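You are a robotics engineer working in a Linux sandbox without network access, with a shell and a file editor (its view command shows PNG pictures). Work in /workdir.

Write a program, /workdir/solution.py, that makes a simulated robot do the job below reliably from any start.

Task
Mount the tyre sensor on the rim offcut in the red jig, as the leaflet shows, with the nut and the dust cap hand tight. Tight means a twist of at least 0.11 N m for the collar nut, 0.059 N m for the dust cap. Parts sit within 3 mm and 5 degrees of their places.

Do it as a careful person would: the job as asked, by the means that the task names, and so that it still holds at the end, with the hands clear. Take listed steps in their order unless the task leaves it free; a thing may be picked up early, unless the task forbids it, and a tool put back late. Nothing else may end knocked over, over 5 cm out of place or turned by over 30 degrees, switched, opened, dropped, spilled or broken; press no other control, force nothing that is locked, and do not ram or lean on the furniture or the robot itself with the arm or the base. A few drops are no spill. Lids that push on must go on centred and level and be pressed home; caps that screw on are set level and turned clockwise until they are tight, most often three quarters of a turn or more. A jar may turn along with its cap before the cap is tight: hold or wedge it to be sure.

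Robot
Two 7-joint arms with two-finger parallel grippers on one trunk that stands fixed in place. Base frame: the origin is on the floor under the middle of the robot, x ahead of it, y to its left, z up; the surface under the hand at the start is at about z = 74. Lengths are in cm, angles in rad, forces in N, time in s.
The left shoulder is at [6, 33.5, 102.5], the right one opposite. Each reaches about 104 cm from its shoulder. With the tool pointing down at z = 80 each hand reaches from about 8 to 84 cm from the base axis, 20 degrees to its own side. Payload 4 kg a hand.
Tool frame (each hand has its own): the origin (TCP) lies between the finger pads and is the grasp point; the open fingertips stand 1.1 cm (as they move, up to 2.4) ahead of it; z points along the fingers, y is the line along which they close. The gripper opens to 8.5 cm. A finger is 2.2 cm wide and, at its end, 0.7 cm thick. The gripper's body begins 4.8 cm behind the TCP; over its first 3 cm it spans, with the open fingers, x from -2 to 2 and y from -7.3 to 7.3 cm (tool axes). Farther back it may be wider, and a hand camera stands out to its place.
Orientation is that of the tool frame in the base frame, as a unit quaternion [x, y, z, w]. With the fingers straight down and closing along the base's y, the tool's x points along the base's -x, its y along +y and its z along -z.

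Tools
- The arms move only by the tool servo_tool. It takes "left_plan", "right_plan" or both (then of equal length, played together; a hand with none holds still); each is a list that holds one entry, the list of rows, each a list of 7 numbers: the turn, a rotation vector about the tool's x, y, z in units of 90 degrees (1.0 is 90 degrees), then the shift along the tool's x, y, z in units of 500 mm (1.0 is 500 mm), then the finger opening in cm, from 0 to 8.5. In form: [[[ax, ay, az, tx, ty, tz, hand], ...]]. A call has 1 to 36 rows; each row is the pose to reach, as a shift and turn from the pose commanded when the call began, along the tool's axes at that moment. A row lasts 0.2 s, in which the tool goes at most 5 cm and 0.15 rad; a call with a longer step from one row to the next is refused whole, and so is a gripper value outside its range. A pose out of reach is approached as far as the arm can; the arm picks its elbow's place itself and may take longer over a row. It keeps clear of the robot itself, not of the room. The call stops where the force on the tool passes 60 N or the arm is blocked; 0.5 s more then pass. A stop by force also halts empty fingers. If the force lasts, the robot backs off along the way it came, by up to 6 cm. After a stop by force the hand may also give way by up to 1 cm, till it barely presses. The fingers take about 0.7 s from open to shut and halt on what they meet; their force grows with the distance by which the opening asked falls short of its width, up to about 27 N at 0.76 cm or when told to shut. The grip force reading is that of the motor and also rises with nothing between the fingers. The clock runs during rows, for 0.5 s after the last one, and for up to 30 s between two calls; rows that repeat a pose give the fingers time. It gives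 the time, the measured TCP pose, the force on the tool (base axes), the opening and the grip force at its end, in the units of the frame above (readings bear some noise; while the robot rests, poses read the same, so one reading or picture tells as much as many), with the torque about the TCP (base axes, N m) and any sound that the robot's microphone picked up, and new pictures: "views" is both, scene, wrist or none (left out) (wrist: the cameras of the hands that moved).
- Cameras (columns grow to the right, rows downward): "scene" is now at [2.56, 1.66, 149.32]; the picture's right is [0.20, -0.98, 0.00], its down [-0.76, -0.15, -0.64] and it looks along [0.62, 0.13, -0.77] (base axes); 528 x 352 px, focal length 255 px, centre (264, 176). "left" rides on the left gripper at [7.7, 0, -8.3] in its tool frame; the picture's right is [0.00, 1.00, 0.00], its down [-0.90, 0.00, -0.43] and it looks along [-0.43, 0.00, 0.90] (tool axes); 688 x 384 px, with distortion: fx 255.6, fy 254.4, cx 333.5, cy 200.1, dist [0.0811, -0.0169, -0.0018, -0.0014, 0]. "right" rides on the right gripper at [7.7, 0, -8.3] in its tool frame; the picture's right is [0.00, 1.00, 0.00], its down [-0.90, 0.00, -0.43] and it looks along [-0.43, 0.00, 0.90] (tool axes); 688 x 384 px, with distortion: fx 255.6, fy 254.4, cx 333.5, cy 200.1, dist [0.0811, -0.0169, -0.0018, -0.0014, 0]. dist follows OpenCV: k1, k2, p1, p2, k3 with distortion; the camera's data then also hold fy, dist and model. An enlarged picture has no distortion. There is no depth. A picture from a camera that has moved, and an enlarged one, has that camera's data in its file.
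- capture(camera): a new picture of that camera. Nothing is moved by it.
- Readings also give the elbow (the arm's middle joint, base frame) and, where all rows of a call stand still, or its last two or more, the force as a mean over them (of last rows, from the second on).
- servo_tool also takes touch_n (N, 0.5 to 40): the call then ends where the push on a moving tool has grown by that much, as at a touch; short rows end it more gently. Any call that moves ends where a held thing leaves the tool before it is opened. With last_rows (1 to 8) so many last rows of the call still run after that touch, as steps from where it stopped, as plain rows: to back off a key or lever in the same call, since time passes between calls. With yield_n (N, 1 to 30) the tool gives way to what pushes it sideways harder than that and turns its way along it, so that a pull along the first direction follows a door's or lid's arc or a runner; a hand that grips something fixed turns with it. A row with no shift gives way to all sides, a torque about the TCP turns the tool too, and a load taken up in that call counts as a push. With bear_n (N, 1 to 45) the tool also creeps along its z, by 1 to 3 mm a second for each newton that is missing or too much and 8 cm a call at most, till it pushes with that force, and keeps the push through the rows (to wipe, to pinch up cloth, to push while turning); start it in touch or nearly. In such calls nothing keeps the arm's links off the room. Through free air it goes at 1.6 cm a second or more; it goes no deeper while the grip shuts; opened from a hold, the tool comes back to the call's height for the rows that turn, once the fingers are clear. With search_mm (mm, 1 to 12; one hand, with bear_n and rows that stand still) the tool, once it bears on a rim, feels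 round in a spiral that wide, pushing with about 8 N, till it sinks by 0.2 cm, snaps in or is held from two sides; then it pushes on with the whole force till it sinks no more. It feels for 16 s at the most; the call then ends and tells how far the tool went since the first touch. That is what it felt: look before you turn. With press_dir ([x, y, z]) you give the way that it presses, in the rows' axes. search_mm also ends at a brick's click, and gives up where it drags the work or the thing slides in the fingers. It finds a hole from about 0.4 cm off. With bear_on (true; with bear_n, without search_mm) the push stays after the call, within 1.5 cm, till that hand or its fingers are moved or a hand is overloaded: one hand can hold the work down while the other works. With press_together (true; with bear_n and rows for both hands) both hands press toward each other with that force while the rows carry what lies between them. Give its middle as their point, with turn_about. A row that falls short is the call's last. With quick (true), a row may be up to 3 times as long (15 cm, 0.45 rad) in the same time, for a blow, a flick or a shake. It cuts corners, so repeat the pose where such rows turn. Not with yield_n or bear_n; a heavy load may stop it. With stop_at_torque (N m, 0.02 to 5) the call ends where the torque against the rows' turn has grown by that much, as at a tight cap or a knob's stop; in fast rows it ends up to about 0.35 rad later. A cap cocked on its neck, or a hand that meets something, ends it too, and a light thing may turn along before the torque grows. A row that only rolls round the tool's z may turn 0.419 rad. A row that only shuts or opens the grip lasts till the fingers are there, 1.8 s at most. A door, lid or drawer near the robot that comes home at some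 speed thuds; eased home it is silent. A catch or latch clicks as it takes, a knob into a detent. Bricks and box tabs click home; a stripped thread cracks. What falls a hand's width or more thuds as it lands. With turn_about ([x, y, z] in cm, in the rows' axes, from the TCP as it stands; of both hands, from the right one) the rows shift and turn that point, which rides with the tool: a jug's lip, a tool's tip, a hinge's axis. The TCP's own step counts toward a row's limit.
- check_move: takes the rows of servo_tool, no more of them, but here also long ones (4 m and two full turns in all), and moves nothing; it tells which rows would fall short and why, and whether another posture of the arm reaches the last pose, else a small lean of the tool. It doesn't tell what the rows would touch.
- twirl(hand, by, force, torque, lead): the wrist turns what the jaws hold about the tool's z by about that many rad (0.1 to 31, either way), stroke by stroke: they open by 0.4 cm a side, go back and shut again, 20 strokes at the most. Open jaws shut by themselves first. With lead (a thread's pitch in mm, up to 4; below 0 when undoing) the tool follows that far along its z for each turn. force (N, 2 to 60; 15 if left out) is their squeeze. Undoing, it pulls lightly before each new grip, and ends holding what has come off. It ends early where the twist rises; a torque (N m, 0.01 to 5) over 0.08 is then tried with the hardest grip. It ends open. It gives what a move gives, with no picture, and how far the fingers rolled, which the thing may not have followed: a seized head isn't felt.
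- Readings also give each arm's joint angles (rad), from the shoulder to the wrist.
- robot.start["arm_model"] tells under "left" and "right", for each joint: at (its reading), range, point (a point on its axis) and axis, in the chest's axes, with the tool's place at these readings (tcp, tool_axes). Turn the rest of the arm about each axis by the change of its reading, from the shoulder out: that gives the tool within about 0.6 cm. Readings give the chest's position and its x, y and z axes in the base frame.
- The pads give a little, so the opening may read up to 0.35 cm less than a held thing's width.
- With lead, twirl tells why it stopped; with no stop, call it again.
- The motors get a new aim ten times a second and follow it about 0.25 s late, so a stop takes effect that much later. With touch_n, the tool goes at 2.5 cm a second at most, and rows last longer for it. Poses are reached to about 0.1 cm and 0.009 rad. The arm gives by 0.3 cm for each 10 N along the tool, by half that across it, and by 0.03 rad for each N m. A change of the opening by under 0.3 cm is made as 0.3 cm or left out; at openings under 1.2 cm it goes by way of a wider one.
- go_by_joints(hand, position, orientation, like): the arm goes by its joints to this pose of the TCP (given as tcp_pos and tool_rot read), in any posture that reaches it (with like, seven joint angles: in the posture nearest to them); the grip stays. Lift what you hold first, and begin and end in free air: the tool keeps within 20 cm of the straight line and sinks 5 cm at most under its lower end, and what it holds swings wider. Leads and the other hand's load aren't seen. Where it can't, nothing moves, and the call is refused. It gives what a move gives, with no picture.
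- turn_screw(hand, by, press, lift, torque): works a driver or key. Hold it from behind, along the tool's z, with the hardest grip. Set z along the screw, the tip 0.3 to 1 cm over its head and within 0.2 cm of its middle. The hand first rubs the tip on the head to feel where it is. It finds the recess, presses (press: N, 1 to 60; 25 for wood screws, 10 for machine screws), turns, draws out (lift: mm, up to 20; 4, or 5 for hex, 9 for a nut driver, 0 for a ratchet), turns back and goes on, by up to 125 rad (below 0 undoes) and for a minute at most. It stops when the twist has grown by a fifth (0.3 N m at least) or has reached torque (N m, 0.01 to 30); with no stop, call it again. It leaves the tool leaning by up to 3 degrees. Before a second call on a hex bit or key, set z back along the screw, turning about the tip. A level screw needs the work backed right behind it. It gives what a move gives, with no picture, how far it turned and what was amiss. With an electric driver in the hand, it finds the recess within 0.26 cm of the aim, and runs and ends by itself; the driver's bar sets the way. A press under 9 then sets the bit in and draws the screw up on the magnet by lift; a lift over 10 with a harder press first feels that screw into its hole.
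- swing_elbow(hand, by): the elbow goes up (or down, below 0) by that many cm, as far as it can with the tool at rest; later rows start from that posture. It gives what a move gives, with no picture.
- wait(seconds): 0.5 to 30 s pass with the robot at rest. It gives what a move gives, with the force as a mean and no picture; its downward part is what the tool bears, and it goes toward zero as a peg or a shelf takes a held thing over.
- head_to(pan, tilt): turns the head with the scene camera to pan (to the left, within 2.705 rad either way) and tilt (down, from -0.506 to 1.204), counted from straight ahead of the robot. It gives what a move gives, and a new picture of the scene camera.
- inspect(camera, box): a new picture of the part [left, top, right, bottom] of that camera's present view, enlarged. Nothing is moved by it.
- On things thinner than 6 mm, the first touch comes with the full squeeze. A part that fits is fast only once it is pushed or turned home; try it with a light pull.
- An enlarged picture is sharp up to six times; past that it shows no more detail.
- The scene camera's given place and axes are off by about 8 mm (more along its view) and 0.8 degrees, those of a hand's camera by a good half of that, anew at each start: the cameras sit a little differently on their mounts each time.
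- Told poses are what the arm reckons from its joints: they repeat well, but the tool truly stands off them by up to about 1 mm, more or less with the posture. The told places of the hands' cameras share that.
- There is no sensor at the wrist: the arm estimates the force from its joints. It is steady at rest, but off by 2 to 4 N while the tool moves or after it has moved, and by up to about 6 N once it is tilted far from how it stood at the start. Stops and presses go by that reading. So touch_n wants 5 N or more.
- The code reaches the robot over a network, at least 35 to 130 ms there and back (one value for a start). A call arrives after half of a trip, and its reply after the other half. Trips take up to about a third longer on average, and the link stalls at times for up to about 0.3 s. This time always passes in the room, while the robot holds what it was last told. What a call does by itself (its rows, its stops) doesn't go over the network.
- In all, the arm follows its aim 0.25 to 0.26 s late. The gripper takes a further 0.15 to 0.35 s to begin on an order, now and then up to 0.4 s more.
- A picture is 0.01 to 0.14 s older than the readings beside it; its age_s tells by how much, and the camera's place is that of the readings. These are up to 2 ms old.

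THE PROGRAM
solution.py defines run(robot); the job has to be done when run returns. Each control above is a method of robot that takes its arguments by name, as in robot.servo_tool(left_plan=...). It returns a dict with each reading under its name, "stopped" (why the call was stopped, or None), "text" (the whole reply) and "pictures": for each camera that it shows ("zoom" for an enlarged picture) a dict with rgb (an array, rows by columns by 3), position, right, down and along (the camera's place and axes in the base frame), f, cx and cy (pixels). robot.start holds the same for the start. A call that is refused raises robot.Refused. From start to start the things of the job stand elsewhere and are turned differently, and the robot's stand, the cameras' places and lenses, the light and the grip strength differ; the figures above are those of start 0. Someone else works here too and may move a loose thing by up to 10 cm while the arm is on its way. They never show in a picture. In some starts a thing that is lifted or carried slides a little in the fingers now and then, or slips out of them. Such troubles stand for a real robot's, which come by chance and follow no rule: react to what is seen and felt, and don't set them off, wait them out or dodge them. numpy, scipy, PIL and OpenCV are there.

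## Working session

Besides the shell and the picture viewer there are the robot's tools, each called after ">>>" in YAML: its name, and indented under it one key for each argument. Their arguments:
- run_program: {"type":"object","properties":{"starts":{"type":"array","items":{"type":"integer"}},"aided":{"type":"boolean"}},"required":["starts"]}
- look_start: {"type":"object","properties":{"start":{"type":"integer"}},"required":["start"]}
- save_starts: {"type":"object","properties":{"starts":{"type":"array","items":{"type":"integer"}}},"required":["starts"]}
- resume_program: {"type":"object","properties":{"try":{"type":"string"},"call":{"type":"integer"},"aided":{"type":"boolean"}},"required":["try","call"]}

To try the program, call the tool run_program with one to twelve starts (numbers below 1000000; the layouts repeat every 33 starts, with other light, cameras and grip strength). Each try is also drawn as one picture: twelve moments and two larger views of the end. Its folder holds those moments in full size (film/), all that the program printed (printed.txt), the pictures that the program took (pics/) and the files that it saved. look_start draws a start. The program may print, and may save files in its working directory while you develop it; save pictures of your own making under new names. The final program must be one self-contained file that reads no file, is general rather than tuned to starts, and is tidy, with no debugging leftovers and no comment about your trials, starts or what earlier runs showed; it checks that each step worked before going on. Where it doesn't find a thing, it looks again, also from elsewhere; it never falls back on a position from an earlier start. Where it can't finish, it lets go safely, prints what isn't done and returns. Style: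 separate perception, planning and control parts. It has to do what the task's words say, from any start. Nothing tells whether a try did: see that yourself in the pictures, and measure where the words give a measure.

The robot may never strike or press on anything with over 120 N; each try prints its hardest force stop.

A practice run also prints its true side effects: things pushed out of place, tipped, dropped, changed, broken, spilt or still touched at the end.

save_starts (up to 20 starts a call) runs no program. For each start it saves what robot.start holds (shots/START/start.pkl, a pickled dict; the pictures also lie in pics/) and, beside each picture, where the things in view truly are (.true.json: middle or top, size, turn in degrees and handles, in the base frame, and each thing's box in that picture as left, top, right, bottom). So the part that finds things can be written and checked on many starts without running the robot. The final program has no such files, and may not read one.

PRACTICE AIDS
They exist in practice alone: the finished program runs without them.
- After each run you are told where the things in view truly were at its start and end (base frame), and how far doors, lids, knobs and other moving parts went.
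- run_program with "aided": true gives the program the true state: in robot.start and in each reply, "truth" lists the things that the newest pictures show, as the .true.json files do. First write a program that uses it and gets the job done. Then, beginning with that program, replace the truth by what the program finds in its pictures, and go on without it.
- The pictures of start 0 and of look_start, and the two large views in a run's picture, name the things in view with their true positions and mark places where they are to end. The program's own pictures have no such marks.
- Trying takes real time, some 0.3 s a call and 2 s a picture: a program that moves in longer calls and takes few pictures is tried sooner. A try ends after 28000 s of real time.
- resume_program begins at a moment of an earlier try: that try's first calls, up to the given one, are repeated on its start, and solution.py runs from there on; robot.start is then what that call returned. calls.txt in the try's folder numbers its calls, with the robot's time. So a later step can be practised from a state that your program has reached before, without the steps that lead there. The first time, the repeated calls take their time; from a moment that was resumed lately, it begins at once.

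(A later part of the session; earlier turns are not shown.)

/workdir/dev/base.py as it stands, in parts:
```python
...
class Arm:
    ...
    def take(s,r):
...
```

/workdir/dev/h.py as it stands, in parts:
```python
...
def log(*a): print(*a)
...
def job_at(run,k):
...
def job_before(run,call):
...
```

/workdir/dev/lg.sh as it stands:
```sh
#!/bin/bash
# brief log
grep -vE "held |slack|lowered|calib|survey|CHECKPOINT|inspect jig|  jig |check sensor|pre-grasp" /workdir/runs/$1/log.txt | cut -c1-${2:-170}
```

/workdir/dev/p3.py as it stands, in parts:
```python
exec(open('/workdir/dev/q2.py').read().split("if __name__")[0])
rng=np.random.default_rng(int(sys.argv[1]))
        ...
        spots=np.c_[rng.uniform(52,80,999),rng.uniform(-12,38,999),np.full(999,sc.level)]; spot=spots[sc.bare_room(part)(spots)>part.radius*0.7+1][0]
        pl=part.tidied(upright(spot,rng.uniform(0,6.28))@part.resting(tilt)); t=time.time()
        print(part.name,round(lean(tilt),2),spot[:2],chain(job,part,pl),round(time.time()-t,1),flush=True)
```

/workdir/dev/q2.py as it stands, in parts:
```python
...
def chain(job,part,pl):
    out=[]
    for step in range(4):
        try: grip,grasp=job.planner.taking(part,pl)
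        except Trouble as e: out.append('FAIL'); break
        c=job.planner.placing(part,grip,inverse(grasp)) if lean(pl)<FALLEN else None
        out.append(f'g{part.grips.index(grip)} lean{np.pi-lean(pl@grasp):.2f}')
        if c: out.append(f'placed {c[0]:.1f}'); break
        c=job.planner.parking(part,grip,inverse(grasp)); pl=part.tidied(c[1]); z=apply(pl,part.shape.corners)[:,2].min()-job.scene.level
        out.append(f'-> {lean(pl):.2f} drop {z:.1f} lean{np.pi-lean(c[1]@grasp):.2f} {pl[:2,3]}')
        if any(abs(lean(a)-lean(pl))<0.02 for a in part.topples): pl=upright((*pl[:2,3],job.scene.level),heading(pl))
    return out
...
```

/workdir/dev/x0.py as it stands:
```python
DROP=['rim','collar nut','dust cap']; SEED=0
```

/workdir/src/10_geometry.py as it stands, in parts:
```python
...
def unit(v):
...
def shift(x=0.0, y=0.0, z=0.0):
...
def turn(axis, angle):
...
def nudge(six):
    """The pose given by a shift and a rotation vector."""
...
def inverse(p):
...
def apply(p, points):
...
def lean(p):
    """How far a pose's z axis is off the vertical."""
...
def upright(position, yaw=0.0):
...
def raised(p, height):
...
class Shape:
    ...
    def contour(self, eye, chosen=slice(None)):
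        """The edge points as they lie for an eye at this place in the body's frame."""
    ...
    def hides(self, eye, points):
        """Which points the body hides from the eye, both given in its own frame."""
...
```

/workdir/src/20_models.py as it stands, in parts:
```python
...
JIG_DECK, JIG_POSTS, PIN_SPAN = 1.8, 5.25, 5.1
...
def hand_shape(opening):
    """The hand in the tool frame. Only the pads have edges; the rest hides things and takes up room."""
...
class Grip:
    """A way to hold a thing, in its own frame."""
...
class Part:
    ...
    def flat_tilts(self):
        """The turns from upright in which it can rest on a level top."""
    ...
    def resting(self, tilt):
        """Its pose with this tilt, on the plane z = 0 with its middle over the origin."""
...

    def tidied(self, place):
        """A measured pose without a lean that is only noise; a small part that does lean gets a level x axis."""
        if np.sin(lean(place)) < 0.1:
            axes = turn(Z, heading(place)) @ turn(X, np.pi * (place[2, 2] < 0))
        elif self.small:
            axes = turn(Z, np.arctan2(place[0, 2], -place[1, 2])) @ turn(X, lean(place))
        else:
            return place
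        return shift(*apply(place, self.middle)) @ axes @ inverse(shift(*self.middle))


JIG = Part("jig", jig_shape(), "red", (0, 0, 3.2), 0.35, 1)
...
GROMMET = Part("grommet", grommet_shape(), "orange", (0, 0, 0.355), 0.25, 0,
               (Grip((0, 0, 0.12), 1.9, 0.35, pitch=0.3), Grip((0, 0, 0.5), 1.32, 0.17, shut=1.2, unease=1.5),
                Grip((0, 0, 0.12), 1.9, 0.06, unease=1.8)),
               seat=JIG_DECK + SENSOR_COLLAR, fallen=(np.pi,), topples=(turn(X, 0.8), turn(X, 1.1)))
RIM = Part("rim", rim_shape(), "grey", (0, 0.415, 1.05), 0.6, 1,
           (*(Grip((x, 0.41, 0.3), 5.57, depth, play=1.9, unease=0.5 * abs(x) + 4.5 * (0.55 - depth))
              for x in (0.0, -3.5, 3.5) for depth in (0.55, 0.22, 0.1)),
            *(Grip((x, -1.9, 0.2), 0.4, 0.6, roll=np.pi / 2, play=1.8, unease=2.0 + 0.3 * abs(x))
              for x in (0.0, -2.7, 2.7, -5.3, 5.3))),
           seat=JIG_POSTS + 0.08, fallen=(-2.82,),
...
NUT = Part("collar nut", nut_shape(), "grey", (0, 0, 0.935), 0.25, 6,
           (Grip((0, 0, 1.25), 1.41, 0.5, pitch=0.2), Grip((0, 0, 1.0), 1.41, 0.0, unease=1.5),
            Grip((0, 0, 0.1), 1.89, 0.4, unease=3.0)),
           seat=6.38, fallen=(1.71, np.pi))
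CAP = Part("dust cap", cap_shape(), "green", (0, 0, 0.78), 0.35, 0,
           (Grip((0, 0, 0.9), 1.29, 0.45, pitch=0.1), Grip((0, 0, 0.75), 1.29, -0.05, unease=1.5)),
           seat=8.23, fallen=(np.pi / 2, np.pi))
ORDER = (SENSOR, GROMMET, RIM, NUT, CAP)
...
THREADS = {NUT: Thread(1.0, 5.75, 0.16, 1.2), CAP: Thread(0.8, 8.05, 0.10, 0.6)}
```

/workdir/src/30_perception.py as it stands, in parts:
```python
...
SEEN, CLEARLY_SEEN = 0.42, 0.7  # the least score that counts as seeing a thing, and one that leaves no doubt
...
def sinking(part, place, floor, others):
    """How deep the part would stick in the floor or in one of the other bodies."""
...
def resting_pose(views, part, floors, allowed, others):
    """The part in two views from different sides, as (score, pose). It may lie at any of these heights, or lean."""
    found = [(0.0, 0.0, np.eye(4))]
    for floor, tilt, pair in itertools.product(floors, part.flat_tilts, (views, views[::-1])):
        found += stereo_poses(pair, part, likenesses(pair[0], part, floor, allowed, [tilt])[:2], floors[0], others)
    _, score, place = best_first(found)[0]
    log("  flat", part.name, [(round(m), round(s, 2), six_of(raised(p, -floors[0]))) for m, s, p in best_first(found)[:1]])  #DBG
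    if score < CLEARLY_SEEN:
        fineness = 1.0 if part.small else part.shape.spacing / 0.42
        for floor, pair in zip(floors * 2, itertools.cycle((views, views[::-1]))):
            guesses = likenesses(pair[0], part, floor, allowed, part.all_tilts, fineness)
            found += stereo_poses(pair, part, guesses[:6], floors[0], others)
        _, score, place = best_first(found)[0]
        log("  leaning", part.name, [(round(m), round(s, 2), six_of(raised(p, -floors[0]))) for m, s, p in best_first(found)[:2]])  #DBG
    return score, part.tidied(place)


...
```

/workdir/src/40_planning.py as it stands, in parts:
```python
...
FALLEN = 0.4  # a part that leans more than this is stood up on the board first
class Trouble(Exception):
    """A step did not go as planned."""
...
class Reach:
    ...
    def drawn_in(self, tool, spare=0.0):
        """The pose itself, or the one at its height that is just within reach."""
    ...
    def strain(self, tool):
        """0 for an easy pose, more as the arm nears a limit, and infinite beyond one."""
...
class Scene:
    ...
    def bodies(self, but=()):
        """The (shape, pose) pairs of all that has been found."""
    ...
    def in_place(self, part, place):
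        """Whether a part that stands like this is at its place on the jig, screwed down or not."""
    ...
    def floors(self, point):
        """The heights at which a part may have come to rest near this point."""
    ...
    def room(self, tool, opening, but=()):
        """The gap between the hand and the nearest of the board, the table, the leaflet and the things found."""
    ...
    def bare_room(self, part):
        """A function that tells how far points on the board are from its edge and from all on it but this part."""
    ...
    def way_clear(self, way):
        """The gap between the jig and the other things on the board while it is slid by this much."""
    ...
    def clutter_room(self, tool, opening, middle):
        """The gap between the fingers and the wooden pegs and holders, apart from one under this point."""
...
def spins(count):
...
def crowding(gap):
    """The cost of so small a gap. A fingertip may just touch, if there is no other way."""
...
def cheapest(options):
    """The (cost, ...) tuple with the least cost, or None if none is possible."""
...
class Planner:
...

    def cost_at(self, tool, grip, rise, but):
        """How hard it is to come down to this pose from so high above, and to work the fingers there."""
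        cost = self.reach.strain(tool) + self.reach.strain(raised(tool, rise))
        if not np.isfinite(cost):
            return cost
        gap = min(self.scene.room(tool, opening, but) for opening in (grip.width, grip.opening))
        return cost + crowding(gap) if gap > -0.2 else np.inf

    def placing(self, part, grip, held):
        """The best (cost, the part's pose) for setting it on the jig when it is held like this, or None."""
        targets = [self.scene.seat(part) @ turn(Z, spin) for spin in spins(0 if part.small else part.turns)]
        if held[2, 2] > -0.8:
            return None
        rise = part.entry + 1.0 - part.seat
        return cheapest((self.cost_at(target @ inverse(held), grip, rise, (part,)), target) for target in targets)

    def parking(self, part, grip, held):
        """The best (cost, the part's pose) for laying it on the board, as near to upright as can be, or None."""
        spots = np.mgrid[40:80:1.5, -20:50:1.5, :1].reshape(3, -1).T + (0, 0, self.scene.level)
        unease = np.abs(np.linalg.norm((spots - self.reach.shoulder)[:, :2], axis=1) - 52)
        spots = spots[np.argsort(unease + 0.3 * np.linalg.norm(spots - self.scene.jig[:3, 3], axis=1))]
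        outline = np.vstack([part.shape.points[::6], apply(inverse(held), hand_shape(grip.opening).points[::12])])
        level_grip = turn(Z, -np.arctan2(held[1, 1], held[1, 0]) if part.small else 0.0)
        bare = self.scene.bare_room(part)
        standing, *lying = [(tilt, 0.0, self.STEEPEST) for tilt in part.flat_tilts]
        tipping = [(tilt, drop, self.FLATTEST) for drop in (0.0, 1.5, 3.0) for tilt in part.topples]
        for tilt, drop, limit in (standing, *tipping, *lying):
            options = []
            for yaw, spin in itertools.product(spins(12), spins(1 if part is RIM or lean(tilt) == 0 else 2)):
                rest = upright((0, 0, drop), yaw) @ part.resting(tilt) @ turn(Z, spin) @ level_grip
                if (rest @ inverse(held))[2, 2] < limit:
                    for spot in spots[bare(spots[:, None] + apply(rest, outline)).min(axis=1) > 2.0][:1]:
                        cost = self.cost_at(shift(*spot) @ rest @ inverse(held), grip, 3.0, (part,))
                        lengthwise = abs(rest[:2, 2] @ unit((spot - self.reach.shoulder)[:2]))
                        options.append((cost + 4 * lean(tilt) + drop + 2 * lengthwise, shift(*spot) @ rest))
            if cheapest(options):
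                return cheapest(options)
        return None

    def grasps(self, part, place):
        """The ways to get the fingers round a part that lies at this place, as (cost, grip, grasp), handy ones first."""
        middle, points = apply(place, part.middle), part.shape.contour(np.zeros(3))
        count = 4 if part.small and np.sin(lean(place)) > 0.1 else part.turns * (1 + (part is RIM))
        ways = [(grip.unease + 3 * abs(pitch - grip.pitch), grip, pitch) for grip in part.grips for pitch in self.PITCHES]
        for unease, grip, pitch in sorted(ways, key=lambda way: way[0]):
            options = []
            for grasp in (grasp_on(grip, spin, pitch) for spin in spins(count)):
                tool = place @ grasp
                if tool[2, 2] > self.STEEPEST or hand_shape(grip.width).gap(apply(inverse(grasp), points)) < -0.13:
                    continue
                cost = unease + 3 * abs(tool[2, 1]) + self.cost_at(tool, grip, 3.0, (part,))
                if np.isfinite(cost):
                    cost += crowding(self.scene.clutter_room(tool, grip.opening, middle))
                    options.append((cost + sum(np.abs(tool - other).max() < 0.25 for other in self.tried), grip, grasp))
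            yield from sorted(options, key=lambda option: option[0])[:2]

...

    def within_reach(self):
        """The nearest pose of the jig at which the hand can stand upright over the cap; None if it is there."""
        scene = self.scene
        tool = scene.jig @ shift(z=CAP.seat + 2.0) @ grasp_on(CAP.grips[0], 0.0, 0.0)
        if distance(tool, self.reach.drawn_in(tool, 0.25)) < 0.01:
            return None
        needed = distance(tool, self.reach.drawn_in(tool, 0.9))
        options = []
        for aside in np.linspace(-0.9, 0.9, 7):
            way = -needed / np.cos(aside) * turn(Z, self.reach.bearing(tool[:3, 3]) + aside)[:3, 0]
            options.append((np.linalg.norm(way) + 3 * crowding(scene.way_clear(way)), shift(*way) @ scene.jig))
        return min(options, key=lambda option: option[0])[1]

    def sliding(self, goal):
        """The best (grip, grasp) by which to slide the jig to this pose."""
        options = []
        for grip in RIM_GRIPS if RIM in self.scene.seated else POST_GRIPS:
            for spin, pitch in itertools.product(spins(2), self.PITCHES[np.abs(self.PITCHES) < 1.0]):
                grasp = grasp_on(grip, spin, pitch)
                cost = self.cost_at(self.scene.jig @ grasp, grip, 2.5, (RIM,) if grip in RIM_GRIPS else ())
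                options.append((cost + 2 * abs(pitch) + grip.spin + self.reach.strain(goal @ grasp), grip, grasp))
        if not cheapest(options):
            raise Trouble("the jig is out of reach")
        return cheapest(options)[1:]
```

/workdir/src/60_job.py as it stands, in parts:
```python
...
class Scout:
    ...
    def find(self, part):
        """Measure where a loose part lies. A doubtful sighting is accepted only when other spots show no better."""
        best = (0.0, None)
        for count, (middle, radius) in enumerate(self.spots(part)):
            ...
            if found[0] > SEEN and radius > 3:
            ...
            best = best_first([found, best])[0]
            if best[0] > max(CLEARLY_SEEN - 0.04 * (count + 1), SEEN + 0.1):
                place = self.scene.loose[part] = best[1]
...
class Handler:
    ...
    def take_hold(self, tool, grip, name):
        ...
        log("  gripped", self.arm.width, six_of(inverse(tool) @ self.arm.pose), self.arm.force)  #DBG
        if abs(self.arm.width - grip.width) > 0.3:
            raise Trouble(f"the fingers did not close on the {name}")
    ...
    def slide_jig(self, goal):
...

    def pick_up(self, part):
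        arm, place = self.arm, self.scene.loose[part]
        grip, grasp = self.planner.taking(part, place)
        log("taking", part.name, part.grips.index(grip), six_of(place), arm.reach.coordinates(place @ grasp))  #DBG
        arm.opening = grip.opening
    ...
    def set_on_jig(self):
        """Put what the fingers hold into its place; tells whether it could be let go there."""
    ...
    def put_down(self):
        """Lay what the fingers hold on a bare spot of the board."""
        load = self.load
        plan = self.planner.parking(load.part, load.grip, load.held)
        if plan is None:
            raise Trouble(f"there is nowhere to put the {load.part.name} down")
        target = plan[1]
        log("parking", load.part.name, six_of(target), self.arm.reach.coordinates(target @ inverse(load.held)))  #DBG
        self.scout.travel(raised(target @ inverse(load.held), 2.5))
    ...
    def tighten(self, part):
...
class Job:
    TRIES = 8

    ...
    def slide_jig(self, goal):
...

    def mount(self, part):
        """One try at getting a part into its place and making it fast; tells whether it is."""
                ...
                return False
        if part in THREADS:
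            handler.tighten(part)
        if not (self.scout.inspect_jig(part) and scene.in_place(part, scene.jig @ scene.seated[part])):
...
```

```bash
cd /workdir; python3 - <<'EOF'
def sub(f,a,b,cnt=1):
    s=open(f).read(); assert s.count(a)>=1,(f,a); open(f,'w').write(s.replace(a,b,cnt))
q='src/40_planning.py'
s=open(q).read()
i=s.index('    def cost_at('); j=s.index('    def placing(')
s=s[:i]+'''    def cost_at(self, tool, grip, rise, but):
        """How hard it is to come down to this pose from so high above, and to work the fingers there."""
        cost = self.reach.strain(tool) + self.reach.strain(raised(tool, rise))
        gap = np.inf
        for height, opening in ((0.0, grip.width), *((height, grip.opening) for height in (0.0, 1.5, 3.0, 4.5))):
            if not np.isfinite(cost) or (gap := min(gap, self.scene.room(raised(tool, height), opening, but))) < -0.2:
                return np.inf
        return cost + crowding(gap)

'''+s[j:]
i=s.index('    def grasps('); j=s.index('    def within_reach(')
s=s[:i]+'''    def grasps(self, part, place, grip):
        """The ways to get the fingers round a part that lies at this place, as (cost, grasp), handy ones first."""
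        middle, points = apply(place, part.middle), part.shape.contour(np.zeros(3))
        count = 4 if part.small and np.sin(lean(place)) > 0.1 else part.turns * (1 + (part is RIM))
        for pitch in sorted(self.PITCHES, key=lambda pitch: abs(pitch - grip.pitch)):
            options = []
            for grasp in (grasp_on(grip, spin, pitch) for spin in spins(count)):
                tool = place @ grasp
                if tool[2, 2] > self.STEEPEST or hand_shape(grip.width).gap(apply(inverse(grasp), points)) < -0.13:
                    continue
                cost = grip.unease + 3 * abs(pitch - grip.pitch) + 3 * abs(tool[2, 1]) + self.cost_at(tool, grip, 3.0, (part,))
                if np.isfinite(cost):
                    cost += crowding(self.scene.clutter_room(tool, grip.opening, middle))
                    options.append((cost + sum(np.abs(tool - other).max() < 0.25 for other in self.tried), grasp))
            yield from sorted(options, key=lambda option: option[0])[:2]

    def taking(self, part, place):
        """The best (grip, grasp) on a part: one by which it can be set on the jig, or else be laid down better."""
        for onward in (self.placing, self.parking) if lean(place) < FALLEN else (self.parking,):
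            best = (np.inf,)
            for grip in part.grips:
                for cost, grasp in itertools.islice(self.grasps(part, place, grip), 12 * (grip.unease + 1 < best[0])):
                    step = onward(part, grip, inverse(grasp)) if cost < best[0] else None
                    if step and cost + step[0] < best[0]:
                        best = (cost + step[0], grip, grasp)
            if np.isfinite(best[0]):
                self.tried.append(place @ best[2])
                return best[1:]
        raise Trouble(f"there is no way to take the {part.name}")

'''+s[j:]
open(q,'w').write(s)
m='src/20_models.py'
sub(m,"Grip((0, 0, 1.0), 1.41, 0.0, unease=1.5)","Grip((0, 0, 1.15), 1.41, 0.0, unease=1.5)")
sub(m,'''    def tidied(self, place):
        """A measured pose without a lean that is only noise; a small part that does lean gets a level x axis."""
''','''    def tidied(self, place, floor):
        """A measured pose without a lean, or a gap to the floor, that is only noise.

        A small part that does lean gets a level x axis.
        """
''')
sub(m,'''        return shift(*apply(place, self.middle)) @ axes @ inverse(shift(*self.middle))
''','''        place = shift(*apply(place, self.middle)) @ axes @ inverse(shift(*self.middle))
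        gap = apply(place, self.shape.corners)[:, 2].min() - floor
        return raised(place, -gap) if abs(gap) < 0.2 + 0.03 * self.radius else place
''')
p='src/30_perception.py'
sub(p,"return score, part.tidied(place)","return score, part.tidied(place, floors[0])")
sub(p,"    if score < CLEARLY_SEEN:\n","    if score < CLEARLY_SEEN or lean(place) > 0.1:\n")
j='src/60_job.py'
sub(j,"max(CLEARLY_SEEN - 0.04 * (count + 1), SEEN + 0.1)","SEEN + max(0.2 - 0.02 * count, 0.1)")
sub(j,"if abs(self.arm.width - grip.width) > 0.3:","if not -0.3 < self.arm.width - grip.width < 0.5:")
sub(j,"TRIES = 8","TRIES = 12")
sub('dev/q2.py','part.tidied(c[1])','part.tidied(c[1],job.scene.level)')
sub('dev/p3.py','@part.resting(tilt))','@part.resting(tilt),sc.level)')
EOF
cat > dev/q7.py <<'EOF'
exec(open('/workdir/dev/q2.py').read().split("if __name__")[0])
for run,call,part,six in (('040_start3',315,CAP,[61.059,3.35,76.911,0,0,0]),('040_start9',324,CAP,[56.591,22.888,75.679,1.52,-0.01,-0.011]),('040_start9',293,CAP,[50.127,13.979,75.765,1.244,1.085,1.122]),('040_start3',175,NUT,[63.417,0.417,81.915,1.461,1.145,0.953]),('040_start9',163,RIM,[65.419,45.107,75.063,0,0,-3.077])):
    job=job_before(run,call); t=time.time(); pl=nudge(np.array(six,float)); job.scene.loose[part]=pl; print(run,part.name,chain(job,part,pl),round(time.time()-t,1),flush=True)
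EOF
export OMP_NUM_THREADS=1; python3 dev/p1.py > /tmp/a.txt & python3 dev/q7.py; wait; cat /tmp/a.txt
```

```text
040_start3 dust cap ['g0 lean0.20', 'placed 0.9'] 5.8
040_start9 dust cap ['g0 lean0.12', '-> 1.57 drop 0.0 lean0.17 [56.5  22.78]', 'g1 lean0.27', '-> 1.57 drop 0.0 lean0.27 [56.5  22.78]', 'g1 lean0.07', '-> 1.57 drop 0.0 lean0.07 [56.5  22.78]', 'g1 lean0.17', '-> 1.57 drop 0.0 lean0.17 [56.5  19.72]'] 39.7
040_start9 dust cap ['g0 lean0.04', '-> 1.57 drop 0.0 lean0.07 [56.5  22.78]', 'g0 lean0.17', '-> 1.57 drop 0.0 lean0.17 [56.5  22.78]', 'g1 lean0.27', '-> 1.57 drop 0.0 lean0.27 [56.5  22.78]', 'g0 lean0.03', '-> 1.57 drop 0.0 lean0.03 [56.5  21.28]'] 28.0
040_start3 collar nut ['g1 lean0.05', '-> 1.71 drop 0.0 lean0.01 [56.04 18.2 ]', 'g1 lean0.91', '-> 0.00 drop 0.0 lean0.80 [56.5 19. ]', 'g0 lean0.20', 'placed 0.8'] 13.8
040_start9 rim ['g1 lean0.00', 'placed 0.3'] 0.3
033_start5 sensor 0 [65.19 34.28 78.89  0.    0.    1.58] 0.02 0.2
033_start5 grommet 0 [72.85 -1.8  78.08 -0.21 -0.21  2.36] 0.89 5.3
033_start5 rim 0 [76.29 36.39 77.71  0.    0.    1.58] 0.02 0.2
033_start5 collar nut 0 [67.91 -8.89 78.76 -0.17 -0.1   2.09] 0.8 3.8
033_start5 dust cap 0 [52.57 -0.47 78.04 -0.07 -0.07  2.36] 0.95 12.5
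033_start12 sensor 0 [64.99 19.06 78.86  0.    0.    1.58] 0.21 0.6
033_start12 grommet 0 [ 72.73 -16.96  77.97  -0.28  -0.28   2.36] 1.06 2.0
033_start12 rim 0 [76.08 21.51 77.65 -0.2  -0.    1.58] 0.31 0.3
033_start12 collar nut 0 [ 65.06 -23.01  78.52  -0.08  -0.49   2.98] 0.81 2.7
033_start12 dust cap 0 [62.5   9.21 78.   -0.05 -0.09  2.62] 0.83 8.5
033_start2 sensor 0 [59.94 29.25 78.8   0.   -0.    1.57] 0.22 0.4
033_start2 grommet 0 [67.82 -6.73 77.99 -0.21 -0.21  2.36] 1.09 6.0
033_start2 rim 0 [71.   31.49 77.62  0.    0.    1.58] 0.27 0.3
033_start2 collar nut 0 [ 62.95 -13.9   78.66  -0.18  -0.1    2.07] 0.79 4.9
033_start2 dust cap 0 [56.11  3.22 77.95 -0.07 -0.07  2.36] 0.86 11.1
```

```bash
cd /workdir; for s in 16 20; do echo == $s; dev/lg.sh 040_start$s 130 | sed -n '/STEP fit the grommet/,$p' | sed 's/np.float64//g; s/array//g; s/  */ /g' | grep -vE "twirl|snug|placing|check rim|flat"; done; grep -h "slack" runs/040*/log.txt | sed 's/  */ /g' | cut -c1-140 | awk '{print}' | head -30
```

```text
== 16
 75 STEP fit the grommet None
 79 taking rim 0 [75.499 36.039 76.062 0. 0. -1.569] [75.909 36.039 77.81 -0. -0. 4.714]
 84 gripped 5.56 [0.017 0.024 0.024 0. 0. 0.004] [ 0.5 -0.2 -1.2]
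 85 DROP rim 0.1 2.0 0.9
 89 TROUBLE practice drop 8.51 [68.47 11.96 87.79]
 95 leaning rim [(238, 0.75, ([68.495, 11.906, 6.364, -0.445, -0.465, 1.692])), (237, 0.75, ([68.495, 11.906, 6.364
 96 taking rim 0 [68.495 11.906 81.543 -0.445 -0.465 1.692] [67.222 11.741 82.797 0.062 -0.564 1.744]
100 gripped 5.6 [-0.011 -0.041 0.032 -0. -0.004 -0.001] [ 1.8 -0.1 0.1]
101 parking rim [58.415 21.407 78.674 -0.47 0.47 1.519] [58.005 22.385 80.084 -0.596 0. 1.572]
112 taking rim 1 [58.608 20.715 75.235 0. 0. 1.565] [58.198 20.717 77.313 0. -0. 1.565]
116 TROUBLE a part slipped out of the fingers 0.76 [58.03 20.62 78.01]
123 taking rim 1 [60.915 20.61 75.244 0. 0. 1.566] [60.505 20.612 77.322 0. -0. 1.566]
127 gripped 5.56 [-0.001 0.004 -0.016 0.001 0.001 0.001] [ 1.7 0.5 -1.8]
137 part above its seat by 0.03 [-0.049 -0.008]
145 STEP fit the rim None
149 taking collar nut 0 [67.995 -8.951 75.571 0. 0. -0.013] [67.806 -8.614 78.731 -0.175 -0.098 2.081]
153 gripped 1.4 [ 0.009 -0.027 0.036 0.001 0.001 -0. ] [ 0.5 1.4 -1.2]
154 DROP collar nut 2.0 1.6 1.3
157 TROUBLE practice drop 3.83 [68.4 14.14 88.6 ]
164 taking collar nut 0 [69.249 13.819 81.014 0. 0. 0.607] [69.216 14.205 84.173 -0.199 -0.017 1.655]
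168 gripped 1.4 [-0.004 -0.037 0.012 -0. 0. 0.001] [-0.6 1.5 0.4]
178 part above its seat by 0.03 [-0. -0.073]
202 check collar nut 0.67 [ 0.039 0.01 5.751 -0.005 0.004 -0.362]
202 STEP tighten the collar nut None
206 taking dust cap 0 [52.987 4.032 75.18 0. 0. 0. ] [52.846 4.174 78.07 -0.071 -0.071 2.356]
210 gripped 1.28 [ 0.005 -0.019 0.019 -0.005 0.002 -0.003] [ 0.4 -0.3 -1.1]
211 DROP dust cap 4.0 1.0 0.9
214 TROUBLE practice drop 3.73 [70.78 15.51 88.01]
220 leaning dust cap [(0, 0.0, ([ 0. , 0. , -75.179, 0. , 0. , 0. ]))]
228 candidate dust cap 0.72 [81.525 14.794 75.182 0.001 0.004 0. ]
232 leaning dust cap [(69, 0.67, ([82.306, 15.026, 0.562, 1.336, -0.965, -0.971])), (69, 0.67, ([82.306, 15.026, 0.
232 taking dust cap 1 [82.306 15.026 75.741 1.337 -0.963 -0.972] [80.538 14.437 77.985 0.146 -0.438 3.464]
236 gripped 1.28 [ 0.047 -0.02 -0.026 -0.001 -0. 0. ] [ 1. -1.3 -0.4]
237 parking dust cap [54.61 15.325 75.825 0.515 1.927 1.926] [55.537 16.929 78.097 -0.408 0.236 1.046]
250 taking dust cap 1 [54.615 15.326 75.808 0.519 1.905 1.935] [56.03 17.73 77.264 -0.823 0.485 1.039]
255 gripped 1.28 [ 0.079 -0.021 -0.112 0.004 0.008 -0.001] [ 0.4 -1.1 4.8]
256 parking dust cap [55. 16. 75.179 -0. -0. -2.617] [55.763 14.663 78.04 0.514 0.293 2.095]
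268 taking dust cap 0 [54.909 16.074 75.128 0. 0. -0. ] [54.736 16.174 78.017 -0.05 -0.087 2.618]
272 gripped 1.28 [ 0.025 0.024 0.011 0.001 -0.003 -0.001] [ 0.4 1.4 -1.7]
282 part above its seat by -0.12 [-0.002 -0.036]
302 check dust cap 0.84 [ 0.036 0.037 7.963 0.002 -0.001 -1.571]
302 STEP tighten the dust cap None
302 STEP put the jig back None
== 20
 75 STEP fit the grommet None
 79 taking rim 0 [70.52 31.035 76.01 0. 0. -1.569] [70.93 31.036 77.758 0. 0. 1.573]
 84 gripped 5.59 [-0.025 0.006 -0.051 0. 0. 0.002] [-1.2 0.1 0.3]
 85 DROP rim 2.0 2.6 4.4
 88 TROUBLE practice drop 8.53 [68.67 12.14 91.39]
 94 leaning rim [(23, 0.46, ([65.612, 12.457, 4.913, -1.315, 1.194, -1.113])), (0, 0.0, ([ 0. , 0. , -75.175,
 96 candidate rim 0.81 [64.062 12.165 77.751 -1.97 -2.143 0.349]
100 leaning rim [(245, 0.79, ([64.4 , 12.224, 1.122, 0.366, -0.337, -1.454])), (244, 0.79, ([64.4 , 12.224, 1.123
101 taking rim 2 [64.4 12.224 76.296 0.366 -0.337 -1.454] [63.807 12.175 78.451 0.039 -0.452 1.66 ]
103 TROUBLE the rim is no longer where it was 7.53 [63.81 12.16 81.4 ]
109 leaning rim [(0, 0.0, ([ 0. , 0. , -75.175, 0. , 0. , 0. ]))]
111 candidate rim 0.94 [58.616 3.972 75.317 -0.002 0.001 -1.516]
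115 taking rim 1 [58.622 3.994 75.205 0. 0. -1.516] [59.031 4.017 77.282 0. 0. 1.626]
119 gripped 5.59 [ 0.005 0.012 -0.072 0.003 0. -0.001] [-0.6 -0.7 1.9]
129 part above its seat by 0.02 [-0.013 0.007]
137 STEP fit the rim None
141 taking collar nut 0 [ 74.137 -14.577 75.159 0. 0. 0.562] [ 73.466 -14.223 78.203 -0.187 -0.354 2.656]
145 gripped 1.4 [-0.01 0.035 0.07 0.003 -0.003 -0.004] [0. 0. 1.9]
146 DROP collar nut 0.6 4.7 2.3
149 TROUBLE practice drop 3.83 [69.27 10.73 89.42]
156 taking collar nut 2 [69.478 8.134 82.827 3.135 0.198 0. ] [68.89 6.734 84.083 0.776 -0.326 1.173]
161 gripped 1.89 [-0.022 -0.001 -0.024 0.003 -0.001 0. ] [0.4 1.8 2.1]
162 parking collar nut [55.463 16.802 76.134 1.773 0.002 -0.772] [55.994 17.726 77.819 -0.51 0.293 1.049]
174 taking collar nut 1 [55.425 16.868 76.118 1.6 -0.429 -0.4 ] [53.936 14.291 77.489 0.815 -0.471 4.189]
179 gripped 1.4 [ 0.005 -0.005 -0.032 -0.004 -0.004 -0.001] [-1.3 1.4 2.7]
180 parking collar nut [55. 16. 75.175 -0. -0. -2.621] [55.804 14.615 78.068 0.609 0.354 2.094]
193 taking collar nut 0 [54.946 15.957 75.19 0. 0. -0.013] [54.757 16.295 78.349 -0.174 -0.098 2.082]
197 gripped 1.4 [ 0.004 -0.019 0.002 0.001 -0.002 0.005] [ 0.6 -1. 2.1]
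207 part above its seat by 0.04 [0.024 0.066]
232 check collar nut 0.76 [ 0.059 0.027 5.896 -0.003 0.004 1.576]
232 STEP tighten the collar nut None
236 taking dust cap 0 [56.909 23.785 75.172 0. 0. -0. ] [56.71 23.785 78.061 -0. -0.1 3.142]
240 gripped 1.27 [ 0.074 -0.022 -0.001 -0. 0. 0.004] [-1.6 0.3 1.9]
241 DROP dust cap 2.0 0.8 3.4
244 TROUBLE practice drop 3.67 [71.23 12.46 90.44]
250 leaning dust cap [(0, 0.0, ([ 0. , 0. , -75.175, 0. , 0. , 0. ]))]
262 leaning dust cap [(73, 0.68, ([70.329, 6.736, 6.418, 1.069, 1.388, 1.39 ])), (72, 0.67, ([70.329, 6.735, 6.
267 taking dust cap 0 [70.301 6.742 81.604 1.087 1.396 1.385] [71.133 6.952 83.596 0.005 -0.02 3.389]
271 gripped 1.27 [-0.098 0.348 -0.225 -0.009 0.002 -0.003] [-0.5 -4.3 1.3]
272 parking dust cap [55.39 16.675 75.821 1.529 -0.417 -0.403] [55.022 16.038 78.038 -0.027 0.016 1.05 ]
285 taking dust cap 1 [54.996 16.71 75.774 1.517 -0.409 -0.415] [53.671 14.43 77.423 0.74 -0.43 4.186]
290 gripped 1.27 [ 0.105 -0.052 -0.075 0.004 0.004 -0.005] [-1.1 2.7 3.5]
291 parking dust cap [55. 16. 75.175 -0. -0. -2.619] [55.859 14.488 77.825 0.605 0.343 2.097]
304 taking dust cap 0 [55.004 15.85 75.138 0. 0. -0. ] [54.831 15.95 78.028 -0.05 -0.087 2.618]
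308 gripped 1.27 [ 0.006 -0.003 -0.009 0.001 -0.005 -0.001] [-0.8 -0.4 0.4]
317 part above its seat by -0.02 [0.025 0.065]
337 check dust cap 0.88 [0.034 0.024 8.036 0.001 0.007 1.571]
337 STEP tighten the dust cap None
337 STEP put the jig back None
 33 slack 10 [ 0.029 0.005 0.119 0.003 -0.003 -0. ] [ 0.1 -0.3 -2.9] 
 40 slack 9 [-0.01 -0.043 -0.515 0.003 -0.003 0. ] [-0.5 -0.3 0.6] stopped in row 9 (left hand): the force on the tool changed by as much
 41 slack 3 [ 0. -0.052 -0.515 0.003 -0.003 0. ] [-0.4 -0.3 0.6] stopped in row 3 (left hand): the force on the tool changed by as much
 66 slack 18 [ 0.129 0.01 -0.458 -0.005 -0.002 0.003] [0.3 0. 0.5] stopped in row 18 (left hand): the force on the tool changed by as muc
 67 slack 3 [ 0.126 0.01 -0.449 -0.005 -0.002 0.003] [0. 0. 0.6] stopped in row 3 (left hand): the force on the tool changed by as much
 69 slack 4 [ 0.117 0.025 0.016 0.001 -0.001 0.002] [-1.1 -1.6 -0.9] 
116 slack 5 [ 0.112 0.111 -0.685 0.006 -0. 0.005] [ 0.7 -1.2 -1.4] stopped in row 3 (left hand): the held thing left the tool; the comman
136 slack 17 [ 0.004 0.05 -0.527 0.002 -0.003 0. ] [-1.2 -2.2 0.3] stopped in row 17 (left hand): the force on the tool changed by as muc
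137 slack 3 [ 0.004 0.05 -0.527 0.002 -0.003 0. ] [-1. -2.2 0.1] stopped in row 3 (left hand): the force on the tool changed by as much
177 slack 14 [ 0.122 0.063 -0.516 0.001 0.004 -0.003] [ 1. -0.5 -2.4] stopped in row 14 (left hand): the force on the tool changed by as muc
178 slack 3 [ 0.135 0.068 -0.514 0.001 0.004 -0.003] [ 1. -0.4 -2.3] stopped in row 3 (left hand): the force on the tool changed by as much
213 slack 1 [ 0.103 0.065 -0.093 0.008 0.002 -0.001] [ 1.8 -1.4 -2.2] 
229 slack 10 [ 0.113 0.029 -0.037 0. 0.004 -0.001] [ 2.7 -0.2 -0.6] 
242 slack 8 [ 0.221 -0.073 -0.488 -0.003 -0. -0.003] [-0.5 0.5 -0.1] stopped in row 8 (left hand): the force on the tool changed by as much
243 slack 3 [ 0.213 -0.068 -0.492 -0.003 -0. -0.003] [-0.9 0.5 0.1] stopped in row 3 (left hand): the force on the tool changed by as much
261 slack 8 [-0.326 0.02 -0.527 -0.001 0.003 0.002] [ 1.1 -1.3 -1.1] stopped in row 8 (left hand): the force on the tool changed by as much
262 slack 4 [-0.322 0.011 -0.53 -0.002 0.003 -0. ] [ 1.2 -1.1 -0.8] stopped in row 3 (left hand): the force on the tool changed by as much
281 slack 7 [ 0.013 0.047 -0.38 -0.002 0.002 0. ] [-0.4 0.6 -2.6] stopped in row 7 (left hand): the force on the tool changed by as much
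282 slack 3 [ 0.049 0.031 -0.377 -0.004 0.002 0. ] [-3. 1.2 2.8] 
283 slack 5 [ 0.03 0.039 -0.369 -0.002 0.002 -0. ] [ 0. 0.6 -2.9] 
 40 slack 9 [ 0.109 -0.015 -0.55 0.001 -0.007 0. ] [-1.4 -0.1 0.9] stopped in row 9 (left hand): the force on the tool changed by as much
 41 slack 3 [ 0.1 -0.026 -0.55 0.006 -0.003 0. ] [-2.1 -0.9 7. ] 
 42 slack 5 [ 0.1 -0.026 -0.56 0.007 -0.004 0. ] [-1.1 -0.7 0.6] 
 66 slack 18 [ 0.184 -0.074 -0.473 0.002 0. 0.007] [-0.7 0.3 1.9] stopped in row 18 (left hand): the force on the tool changed by as muc
 67 slack 3 [ 0.184 -0.074 -0.473 0.004 0.003 0.007] [-1. 1.3 8. ] 
 68 slack 5 [ 0.174 -0.075 -0.476 0.001 -0. 0.008] [-0.6 0. 1.1] 
128 slack 17 [ 0.004 -0.009 -0.516 0.003 0.001 -0.004] [-1.1 -0.3 2. ] stopped in row 17 (left hand): the force on the tool changed by as mu
129 slack 3 [-0.008 0.01 -0.516 0.003 0.001 -0.004] [-1.2 -0.4 1.3] stopped in row 3 (left hand): the force on the tool changed by as much
166 slack 8 [ 0.246 -0. -0.461 -0.002 0. -0.001] [-0.3 -1.1 2.7] stopped in row 8 (left hand): the force on the tool changed by as much
167 slack 3 [ 0.231 0.009 -0.471 -0.002 0. -0.001] [-0.4 -1.2 2. ] stopped in row 3 (left hand): the force on the tool changed by as much
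```

```bash
cd /workdir; python3 - <<'EOF'
def sub(f,a,b,cnt=1):
    s=open(f).read(); assert s.count(a)>=1,(f,a); open(f,'w').write(s.replace(a,b,cnt))
q='src/40_planning.py'
s=open(q).read()
i=s.index('    def parking('); j=s.index('    def grasps(')
s=s[:i]+'''    def parkings(self, part, grip, held):
        """The ways to lay it on the board as near to upright as can be, as (cost, the part's pose)."""
        spots = np.mgrid[40:80:1.5, -20:50:1.5, :1].reshape(3, -1).T + (0, 0, self.scene.level)
        unease = np.abs(np.linalg.norm((spots - self.reach.shoulder)[:, :2], axis=1) - 52)
        spots = spots[np.argsort(unease + 0.3 * np.linalg.norm(spots - self.scene.jig[:3, 3], axis=1))]
        outline = np.vstack([part.shape.points[::6], apply(inverse(held), hand_shape(grip.opening).points[::12])])
        level_grip = turn(Z, -np.arctan2(held[1, 1], held[1, 0]) if part.small else 0.0)
        bare = self.scene.bare_room(part)
        standing, *lying = [(tilt, 0.0, self.STEEPEST) for tilt in part.flat_tilts]
        tipping = [(tilt, drop, self.FLATTEST) for drop in (0.0, 1.5, 3.0) for tilt in part.topples]
        for tilt, drop, limit in (standing, *tipping, *lying):
            options = []
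            for yaw, spin in itertools.product(spins(12), spins(1 if part is RIM or lean(tilt) == 0 else 2)):
                rest = upright((0, 0, drop), yaw) @ part.resting(tilt) @ turn(Z, spin) @ level_grip
                if (rest @ inverse(held))[2, 2] < limit:
                    for spot in spots[bare(spots[:, None] + apply(rest, outline)).min(axis=1) > 2.0][:1]:
                        cost = self.cost_at(shift(*spot) @ rest @ inverse(held), grip, 3.0, (part,))
                        options.append((cost + 4 * lean(tilt) + drop, shift(*spot) @ rest))
            if cheapest(options):
                return [option for option in options if np.isfinite(option[0])]
        return []

    def parking(self, part, grip, held):
        return cheapest(self.parkings(part, grip, held))

    def laying(self, part, grip, held):
        """The part's pose for laying it on the board. If it has to lie on its side, then so that it can be stood up."""

        def askew(place):
            firsts = (itertools.islice(self.grasps(part, place, other), 1) for other in part.grips)
            return min((np.pi - lean(grasp) for first in firsts for _, grasp in first), default=np.pi)

        best = cheapest((cost + (10 * askew(place) if lean(place) > 1.4 else 0), place)
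                        for cost, place in self.parkings(part, grip, held))
        if best is None:
            raise Trouble(f"there is nowhere to put the {part.name} down")
        return best[1]

'''+s[j:]
s=s.replace("(0.0, 1.5, 3.0, 4.5))):","(0.0, 2.0, 4.0))):")
open(q,'w').write(s)
sub('src/60_job.py','''        plan = self.planner.parking(load.part, load.grip, load.held)
        if plan is None:
            raise Trouble(f"there is nowhere to put the {load.part.name} down")
        target = plan[1]
''','''        target = self.planner.laying(load.part, load.grip, load.held)
''')
sub('src/20_models.py','''unease=0.5 * abs(x) + 4.5 * (0.55 - depth))
              for x in (0.0, -3.5, 3.5) for depth in (0.55, 0.22, 0.1)),''','''unease=0.5 * abs(x) + unease)
              for x in (0.0, -3.5, 3.5) for depth, unease in ((0.55, 0.0), (0.32, 1.0), (0.15, 4.0))),''')
sub('dev/q2.py','c=job.planner.parking(part,grip,inverse(grasp))','c=(0,job.planner.laying(part,grip,inverse(grasp)))')
EOF
export OMP_NUM_THREADS=1; python3 dev/p3.py 5 scd > /tmp/a.txt & python3 dev/q7.py; wait; cat /tmp/a.txt
```

```text
040_start3 dust cap ['g0 lean0.20', 'placed 0.9'] 3.8
040_start9 dust cap ['g0 lean0.12', '-> 1.57 drop 0.0 lean0.17 [56.11 19.82]', 'g1 lean0.97', '-> 0.00 drop 0.0 lean0.60 [50.5  7. ]', 'g0 lean0.10', 'placed 0.9'] 25.4
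040_start9 dust cap ['g0 lean0.04', '-> 1.57 drop 0.0 lean0.07 [56.11 21.32]', 'g1 lean0.67', '-> 0.00 drop 0.0 lean0.90 [55.  17.5]', 'g0 lean0.10', 'placed 0.9'] 25.6
040_start3 collar nut ['g1 lean0.05', '-> 1.71 drop 0.0 lean0.01 [55.   16.93]', 'g1 lean0.91', '-> 0.00 drop 0.0 lean0.80 [56.5 19. ]', 'g0 lean0.20', 'placed 0.8'] 16.1
040_start9 rim ['g1 lean0.00', 'placed 0.3'] 0.3
sensor 1.57 [74.54 22.26] ['g1 lean0.77', '-> 0.00 drop 0.0 lean0.80 [59.5 20.5]', 'g0 lean0.00', 'placed 0.0'] 1.7
sensor 1.57 [56.67 24.27] ['g1 lean0.97', '-> 0.00 drop 0.0 lean0.60 [56.5 20.5]', 'g0 lean0.00', 'placed 0.0'] 0.9
sensor 1.57 [78.83 12.8 ] ['g1 lean0.53', '-> 1.57 drop 0.0 lean0.53 [58.75 20.7 ]', 'g1 lean0.87', '-> 0.00 drop 0.0 lean0.70 [56.5 20.5]', 'g0 lean0.00', 'placed 0.0'] 2.9
collar nut 1.71 [75.86 21.48] ['g0 lean0.31', '-> 1.71 drop 0.0 lean0.31 [55.   16.93]', 'g1 lean0.91', '-> 0.00 drop 0.0 lean0.80 [56.5 20.5]', 'g0 lean0.20', 'placed 0.8'] 26.1
collar nut 1.71 [63.94 33.99] ['g1 lean0.71', '-> 0.00 drop 0.0 lean1.00 [58. 22.]', 'g0 lean0.20', 'placed 0.8'] 15.0
collar nut 1.71 [63.05  9.18] ['FAIL'] 0.2
collar nut 3.14 [60.68 -7.65] ['g2 lean1.04', '-> 1.71 drop 0.0 lean0.39 [55.46 15.2 ]', 'g1 lean1.01', '-> 0.00 drop 0.0 lean0.70 [55. 16.]', 'g0 lean0.20', 'placed 0.8'] 19.5
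collar nut 3.14 [62.19 25.8 ] ['g2 lean0.94', '-> 1.71 drop 0.0 lean0.49 [55.46 15.2 ]', 'g1 lean1.01', '-> 0.00 drop 0.0 lean0.70 [55. 16.]', 'g0 lean0.20', 'placed 0.8'] 15.5
collar nut 3.14 [55.33 19.03] ['g2 lean1.04', '-> 1.71 drop 0.0 lean0.39 [55.46 15.2 ]', 'g1 lean1.01', '-> 0.00 drop 0.0 lean0.70 [55. 16.]', 'g0 lean0.20', 'placed 0.8'] 15.5
dust cap 1.57 [72.2  18.54] ['FAIL'] 0.2
dust cap 1.57 [55.78  5.63] ['g0 lean0.17', '-> 1.57 drop 0.0 lean0.17 [55.   16.78]', 'g1 lean0.97', '-> 0.00 drop 0.0 lean0.60 [55. 16.]', 'g0 lean0.10', 'placed 1.0'] 18.3
dust cap 1.57 [ 75.52 -10.92] ['g1 lean0.97', '-> 0.00 drop 0.0 lean0.60 [55. 16.]', 'g0 lean0.10', 'placed 1.0'] 9.1
dust cap 3.14 [79.46 -8.46] ['g1 lean0.94', '-> 1.57 drop 0.0 lean0.63 [55.39 15.32]', 'g1 lean0.77', '-> 0.00 drop 0.0 lean0.80 [56.5 20.5]', 'g0 lean0.10', 'placed 1.0'] 35.0
dust cap 3.14 [ 63.76 -11.59] ['g1 lean0.94', '-> 1.57 drop 0.0 lean0.63 [55.39 15.32]', 'g1 lean0.77', '-> 0.00 drop 0.0 lean0.80 [56.5 20.5]', 'g0 lean0.10', 'placed 1.0'] 24.9
dust cap 3.14 [57.28 -6.37] ['g1 lean1.04', '-> 1.57 drop 0.0 lean0.53 [55.39 15.32]', 'g1 lean0.77', '-> 0.00 drop 0.0 lean0.80 [56.5 20.5]', 'g0 lean0.10', 'placed 1.0'] 25.6
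```

```bash
cd /workdir; python3 - <<'EOF'
def sub(f,a,b,cnt=1):
    s=open(f).read(); assert s.count(a)>=1,(f,a); open(f,'w').write(s.replace(a,b,cnt))
q='src/40_planning.py'
sub(q,'''        count = 4 if part.small and np.sin(lean(place)) > 0.1 else part.turns * (1 + (part is RIM))
''','''        count = 0 if part.small and np.sin(lean(place)) > 0.1 else part.turns * (1 + (part is RIM))
''')
sub(q,'''                if tool[2, 2] > self.STEEPEST or hand_shape(grip.width).gap(apply(inverse(grasp), points)) < -0.13:
                    continue
''','''                if tool[2, 2] > self.STEEPEST or part.small and abs(tool[2, 1]) > 0.3:
                    continue
                if hand_shape(grip.width).gap(apply(inverse(grasp), points)) < -0.13:
                    continue
''')
EOF
cat > dev/p4.py <<'EOF'
exec(open('/workdir/dev/q2.py').read().split("if __name__")[0])
rng=np.random.default_rng(int(sys.argv[1]))
for k,part in zip((1,4,5),(GROMMET,NUT,CAP)):
  for tilt in part.flat_tilts[:1 if part is GROMMET else 2]:
    job=job_at('033_start5',k); sc=job.scene; sc.loose.pop(part,None); res=[]
    while len(res)<40:
        xy=rng.uniform(-1,1,2)*(10.5,8); deck=abs(xy[0])<6.3 and abs(xy[1])<3.8
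        pl=sc.jig@upright((*xy,1.8*deck),rng.uniform(0,6.28))@part.resting(tilt)
        if sinking(part,pl,sc.level,sc.bodies(but=(part,)))>0.03: continue
        if any(s.hides(inverse(at)[:3,:3]@apply(pl,part.middle)+inverse(at)[:3,3]+(0,0,30),apply(inverse(at)@pl,[part.middle]))[0] for s,at in sc.bodies(but=(part,))): continue
        ok=any(True for g in part.grips for _ in itertools.islice(job.planner.grasps(part,pl,g),1))
        res.append((ok,deck,xy))
    print(part.name,round(lean(tilt),1),'deck',[int(o) for o,d,_ in res if d],'board ok',np.mean([o for o,d,_ in res if not d]),[tuple(np.round(x,0).astype(int).tolist()) for o,d,x in res if not o and not d],flush=True)
EOF
OMP_NUM_THREADS=1 python3 dev/p4.py 1
```

```text
grommet 0.0 deck [1, 1, 1, 1] board ok 0.9722222222222222 [(8, 2)]
collar nut 0.0 deck [1, 1] board ok 0.7631578947368421 [(2, 5), (8, 4), (8, -3), (8, -1), (9, 2), (3, 7), (9, 2), (9, 0), (4, 5)]
collar nut 1.7 deck [0, 1, 1, 1, 0, 0, 0, 0, 0] board ok 0.8064516129032258 [(1, 6), (9, 6), (9, 6), (-8, -1), (-7, 5), (-1, 6)]
dust cap 0.0 deck [1, 1, 1, 1, 1, 1, 0, 1] board ok 0.9375 [(7, 3), (3, 5)]
dust cap 1.6 deck [0, 1, 0] board ok 0.8648648648648649 [(9, 0), (8, -1), (10, 0), (-2, 6), (10, 2)]
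```

```bash
cd /workdir; python3 - <<'EOF'
def sub(f,a,b,cnt=1):
    s=open(f).read(); assert s.count(a)>=1,(f,a); open(f,'w').write(s.replace(a,b,cnt))
q='src/40_planning.py'
s=open(q).read()
i=s.index('    def within_reach('); j=s.index('    def sliding(')
s=s[:i]+'''    def shortfall(self, jig, spare):
        """How far the jig has to come for the hand to stand upright over the cap, with this much reach to spare."""
        tool = jig @ shift(z=CAP.seat + 2.0) @ grasp_on(CAP.grips[0], 0.0, 0.0)
        return (self.reach.drawn_in(tool, spare) - tool)[:3, 3]

    def jig_slid(self, way):
        """Where to slide the jig so that it gets this far that way, past what lies on the board and within reach."""
        options = []
        for aside in np.linspace(-0.9, 0.9, 7):
            slide = apply(turn(Z, aside), way) / np.cos(aside)
            goal = shift(*slide) @ self.scene.jig
            cost = np.linalg.norm(slide) + 3 * crowding(self.scene.way_clear(slide))
            options.append((cost + 2 * np.linalg.norm(self.shortfall(goal, 0.5)), goal))
        return cheapest(options)[1]

'''+s[j:]
s=s.replace('''        raise Trouble(f"there is no way to take the {part.name}")''','''        return None''')
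s=s.replace('''"""The best (grip, grasp) on a part: one by which it can be set on the jig, or else be laid down better."""''','''"""The best (grip, grasp) by which the part can be set on the jig, or else be laid down better, or None."""''')
open(q,'w').write(s)
j='src/60_job.py'
sub(j,'''    def pick_up(self, part):
        arm, place = self.arm, self.scene.loose[part]
        grip, grasp = self.planner.taking(part, place)
''','''    def pick_up(self, part, grip, grasp):
        arm, place = self.arm, self.scene.loose[part]
''')
s=open(j).read()
i=s.index('    def mount(self, part):'); k=s.index('        if part in THREADS:\n            handler.tighten(part)')
s=s[:i]+'''    def fetch(self, part, place):
        """Take a loose part to its place on the jig; tells whether it got there or was only made easier to take."""
        scene, handler = self.scene, self.handler
        plan = self.planner.taking(part, place)
        if plan is None:
            away = (scene.jig - place)[:3, 3] * (1, 1, 0)
            if np.linalg.norm(away) > 13 or apply(place, part.middle)[2] > scene.level + JIG_DECK + 0.3:
                raise Trouble(f"there is no way to take the {part.name}")
            self.slide_jig(self.planner.jig_slid(3.0 * unit(away)))
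            return False
        handler.pick_up(part, *plan)
        if lean(place) < FALLEN and handler.set_on_jig():
            return True
        handler.put_down()
        return False

    def mount(self, part):
        """One try at getting a part into its place and making it fast; tells whether it is."""
        scene, handler = self.scene, self.handler
        if self.planner.shortfall(scene.jig, 0.25).any():
            self.slide_jig(self.planner.jig_slid(self.planner.shortfall(scene.jig, 0.9)))
            return False
        if part in scene.seated:
            scene.loose[part] = scene.jig @ scene.seated.pop(part)
        place = self.scout.find(part)
        if scene.in_place(part, place):
            scene.seated[part] = inverse(scene.jig) @ scene.loose.pop(part)
        elif not self.fetch(part, place):
            return False
'''+s[k:]
open(j,'w').write(s)
sub('dev/q2.py',"except Trouble as e:","except TypeError as e:")
EOF
cat > dev/jigmove.py <<'EOF'
# practice only: the belief about the jig is displaced once per listed part, as if someone had moved it
_moved=set()
_set=Handler.set_on_jig
def _set2(self):
    part=self.load.part
    if part.name in MOVE and part not in _moved:
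        _moved.add(part); rng=np.random.default_rng(int(abs(self.scene.jig[0,3])*1000)+ORDER.index(part))
        r=rng.choice([1.5,3.0,6.0,9.0]); a=rng.uniform(1.6,4.7)
        self.scene.jig=shift(r*np.cos(a),r*np.sin(a))@self.scene.jig@turn(Z,rng.normal()*0.15); log('MOVE JIG',r,a)
    return _set(self)
Handler.set_on_jig=_set2
EOF
echo "MOVE=['sensor','grommet','rim','collar nut','dust cap']" > dev/x0.py; ./build.sh dev/x0.py dev/jigmove.py
```

```text
(no output)
```

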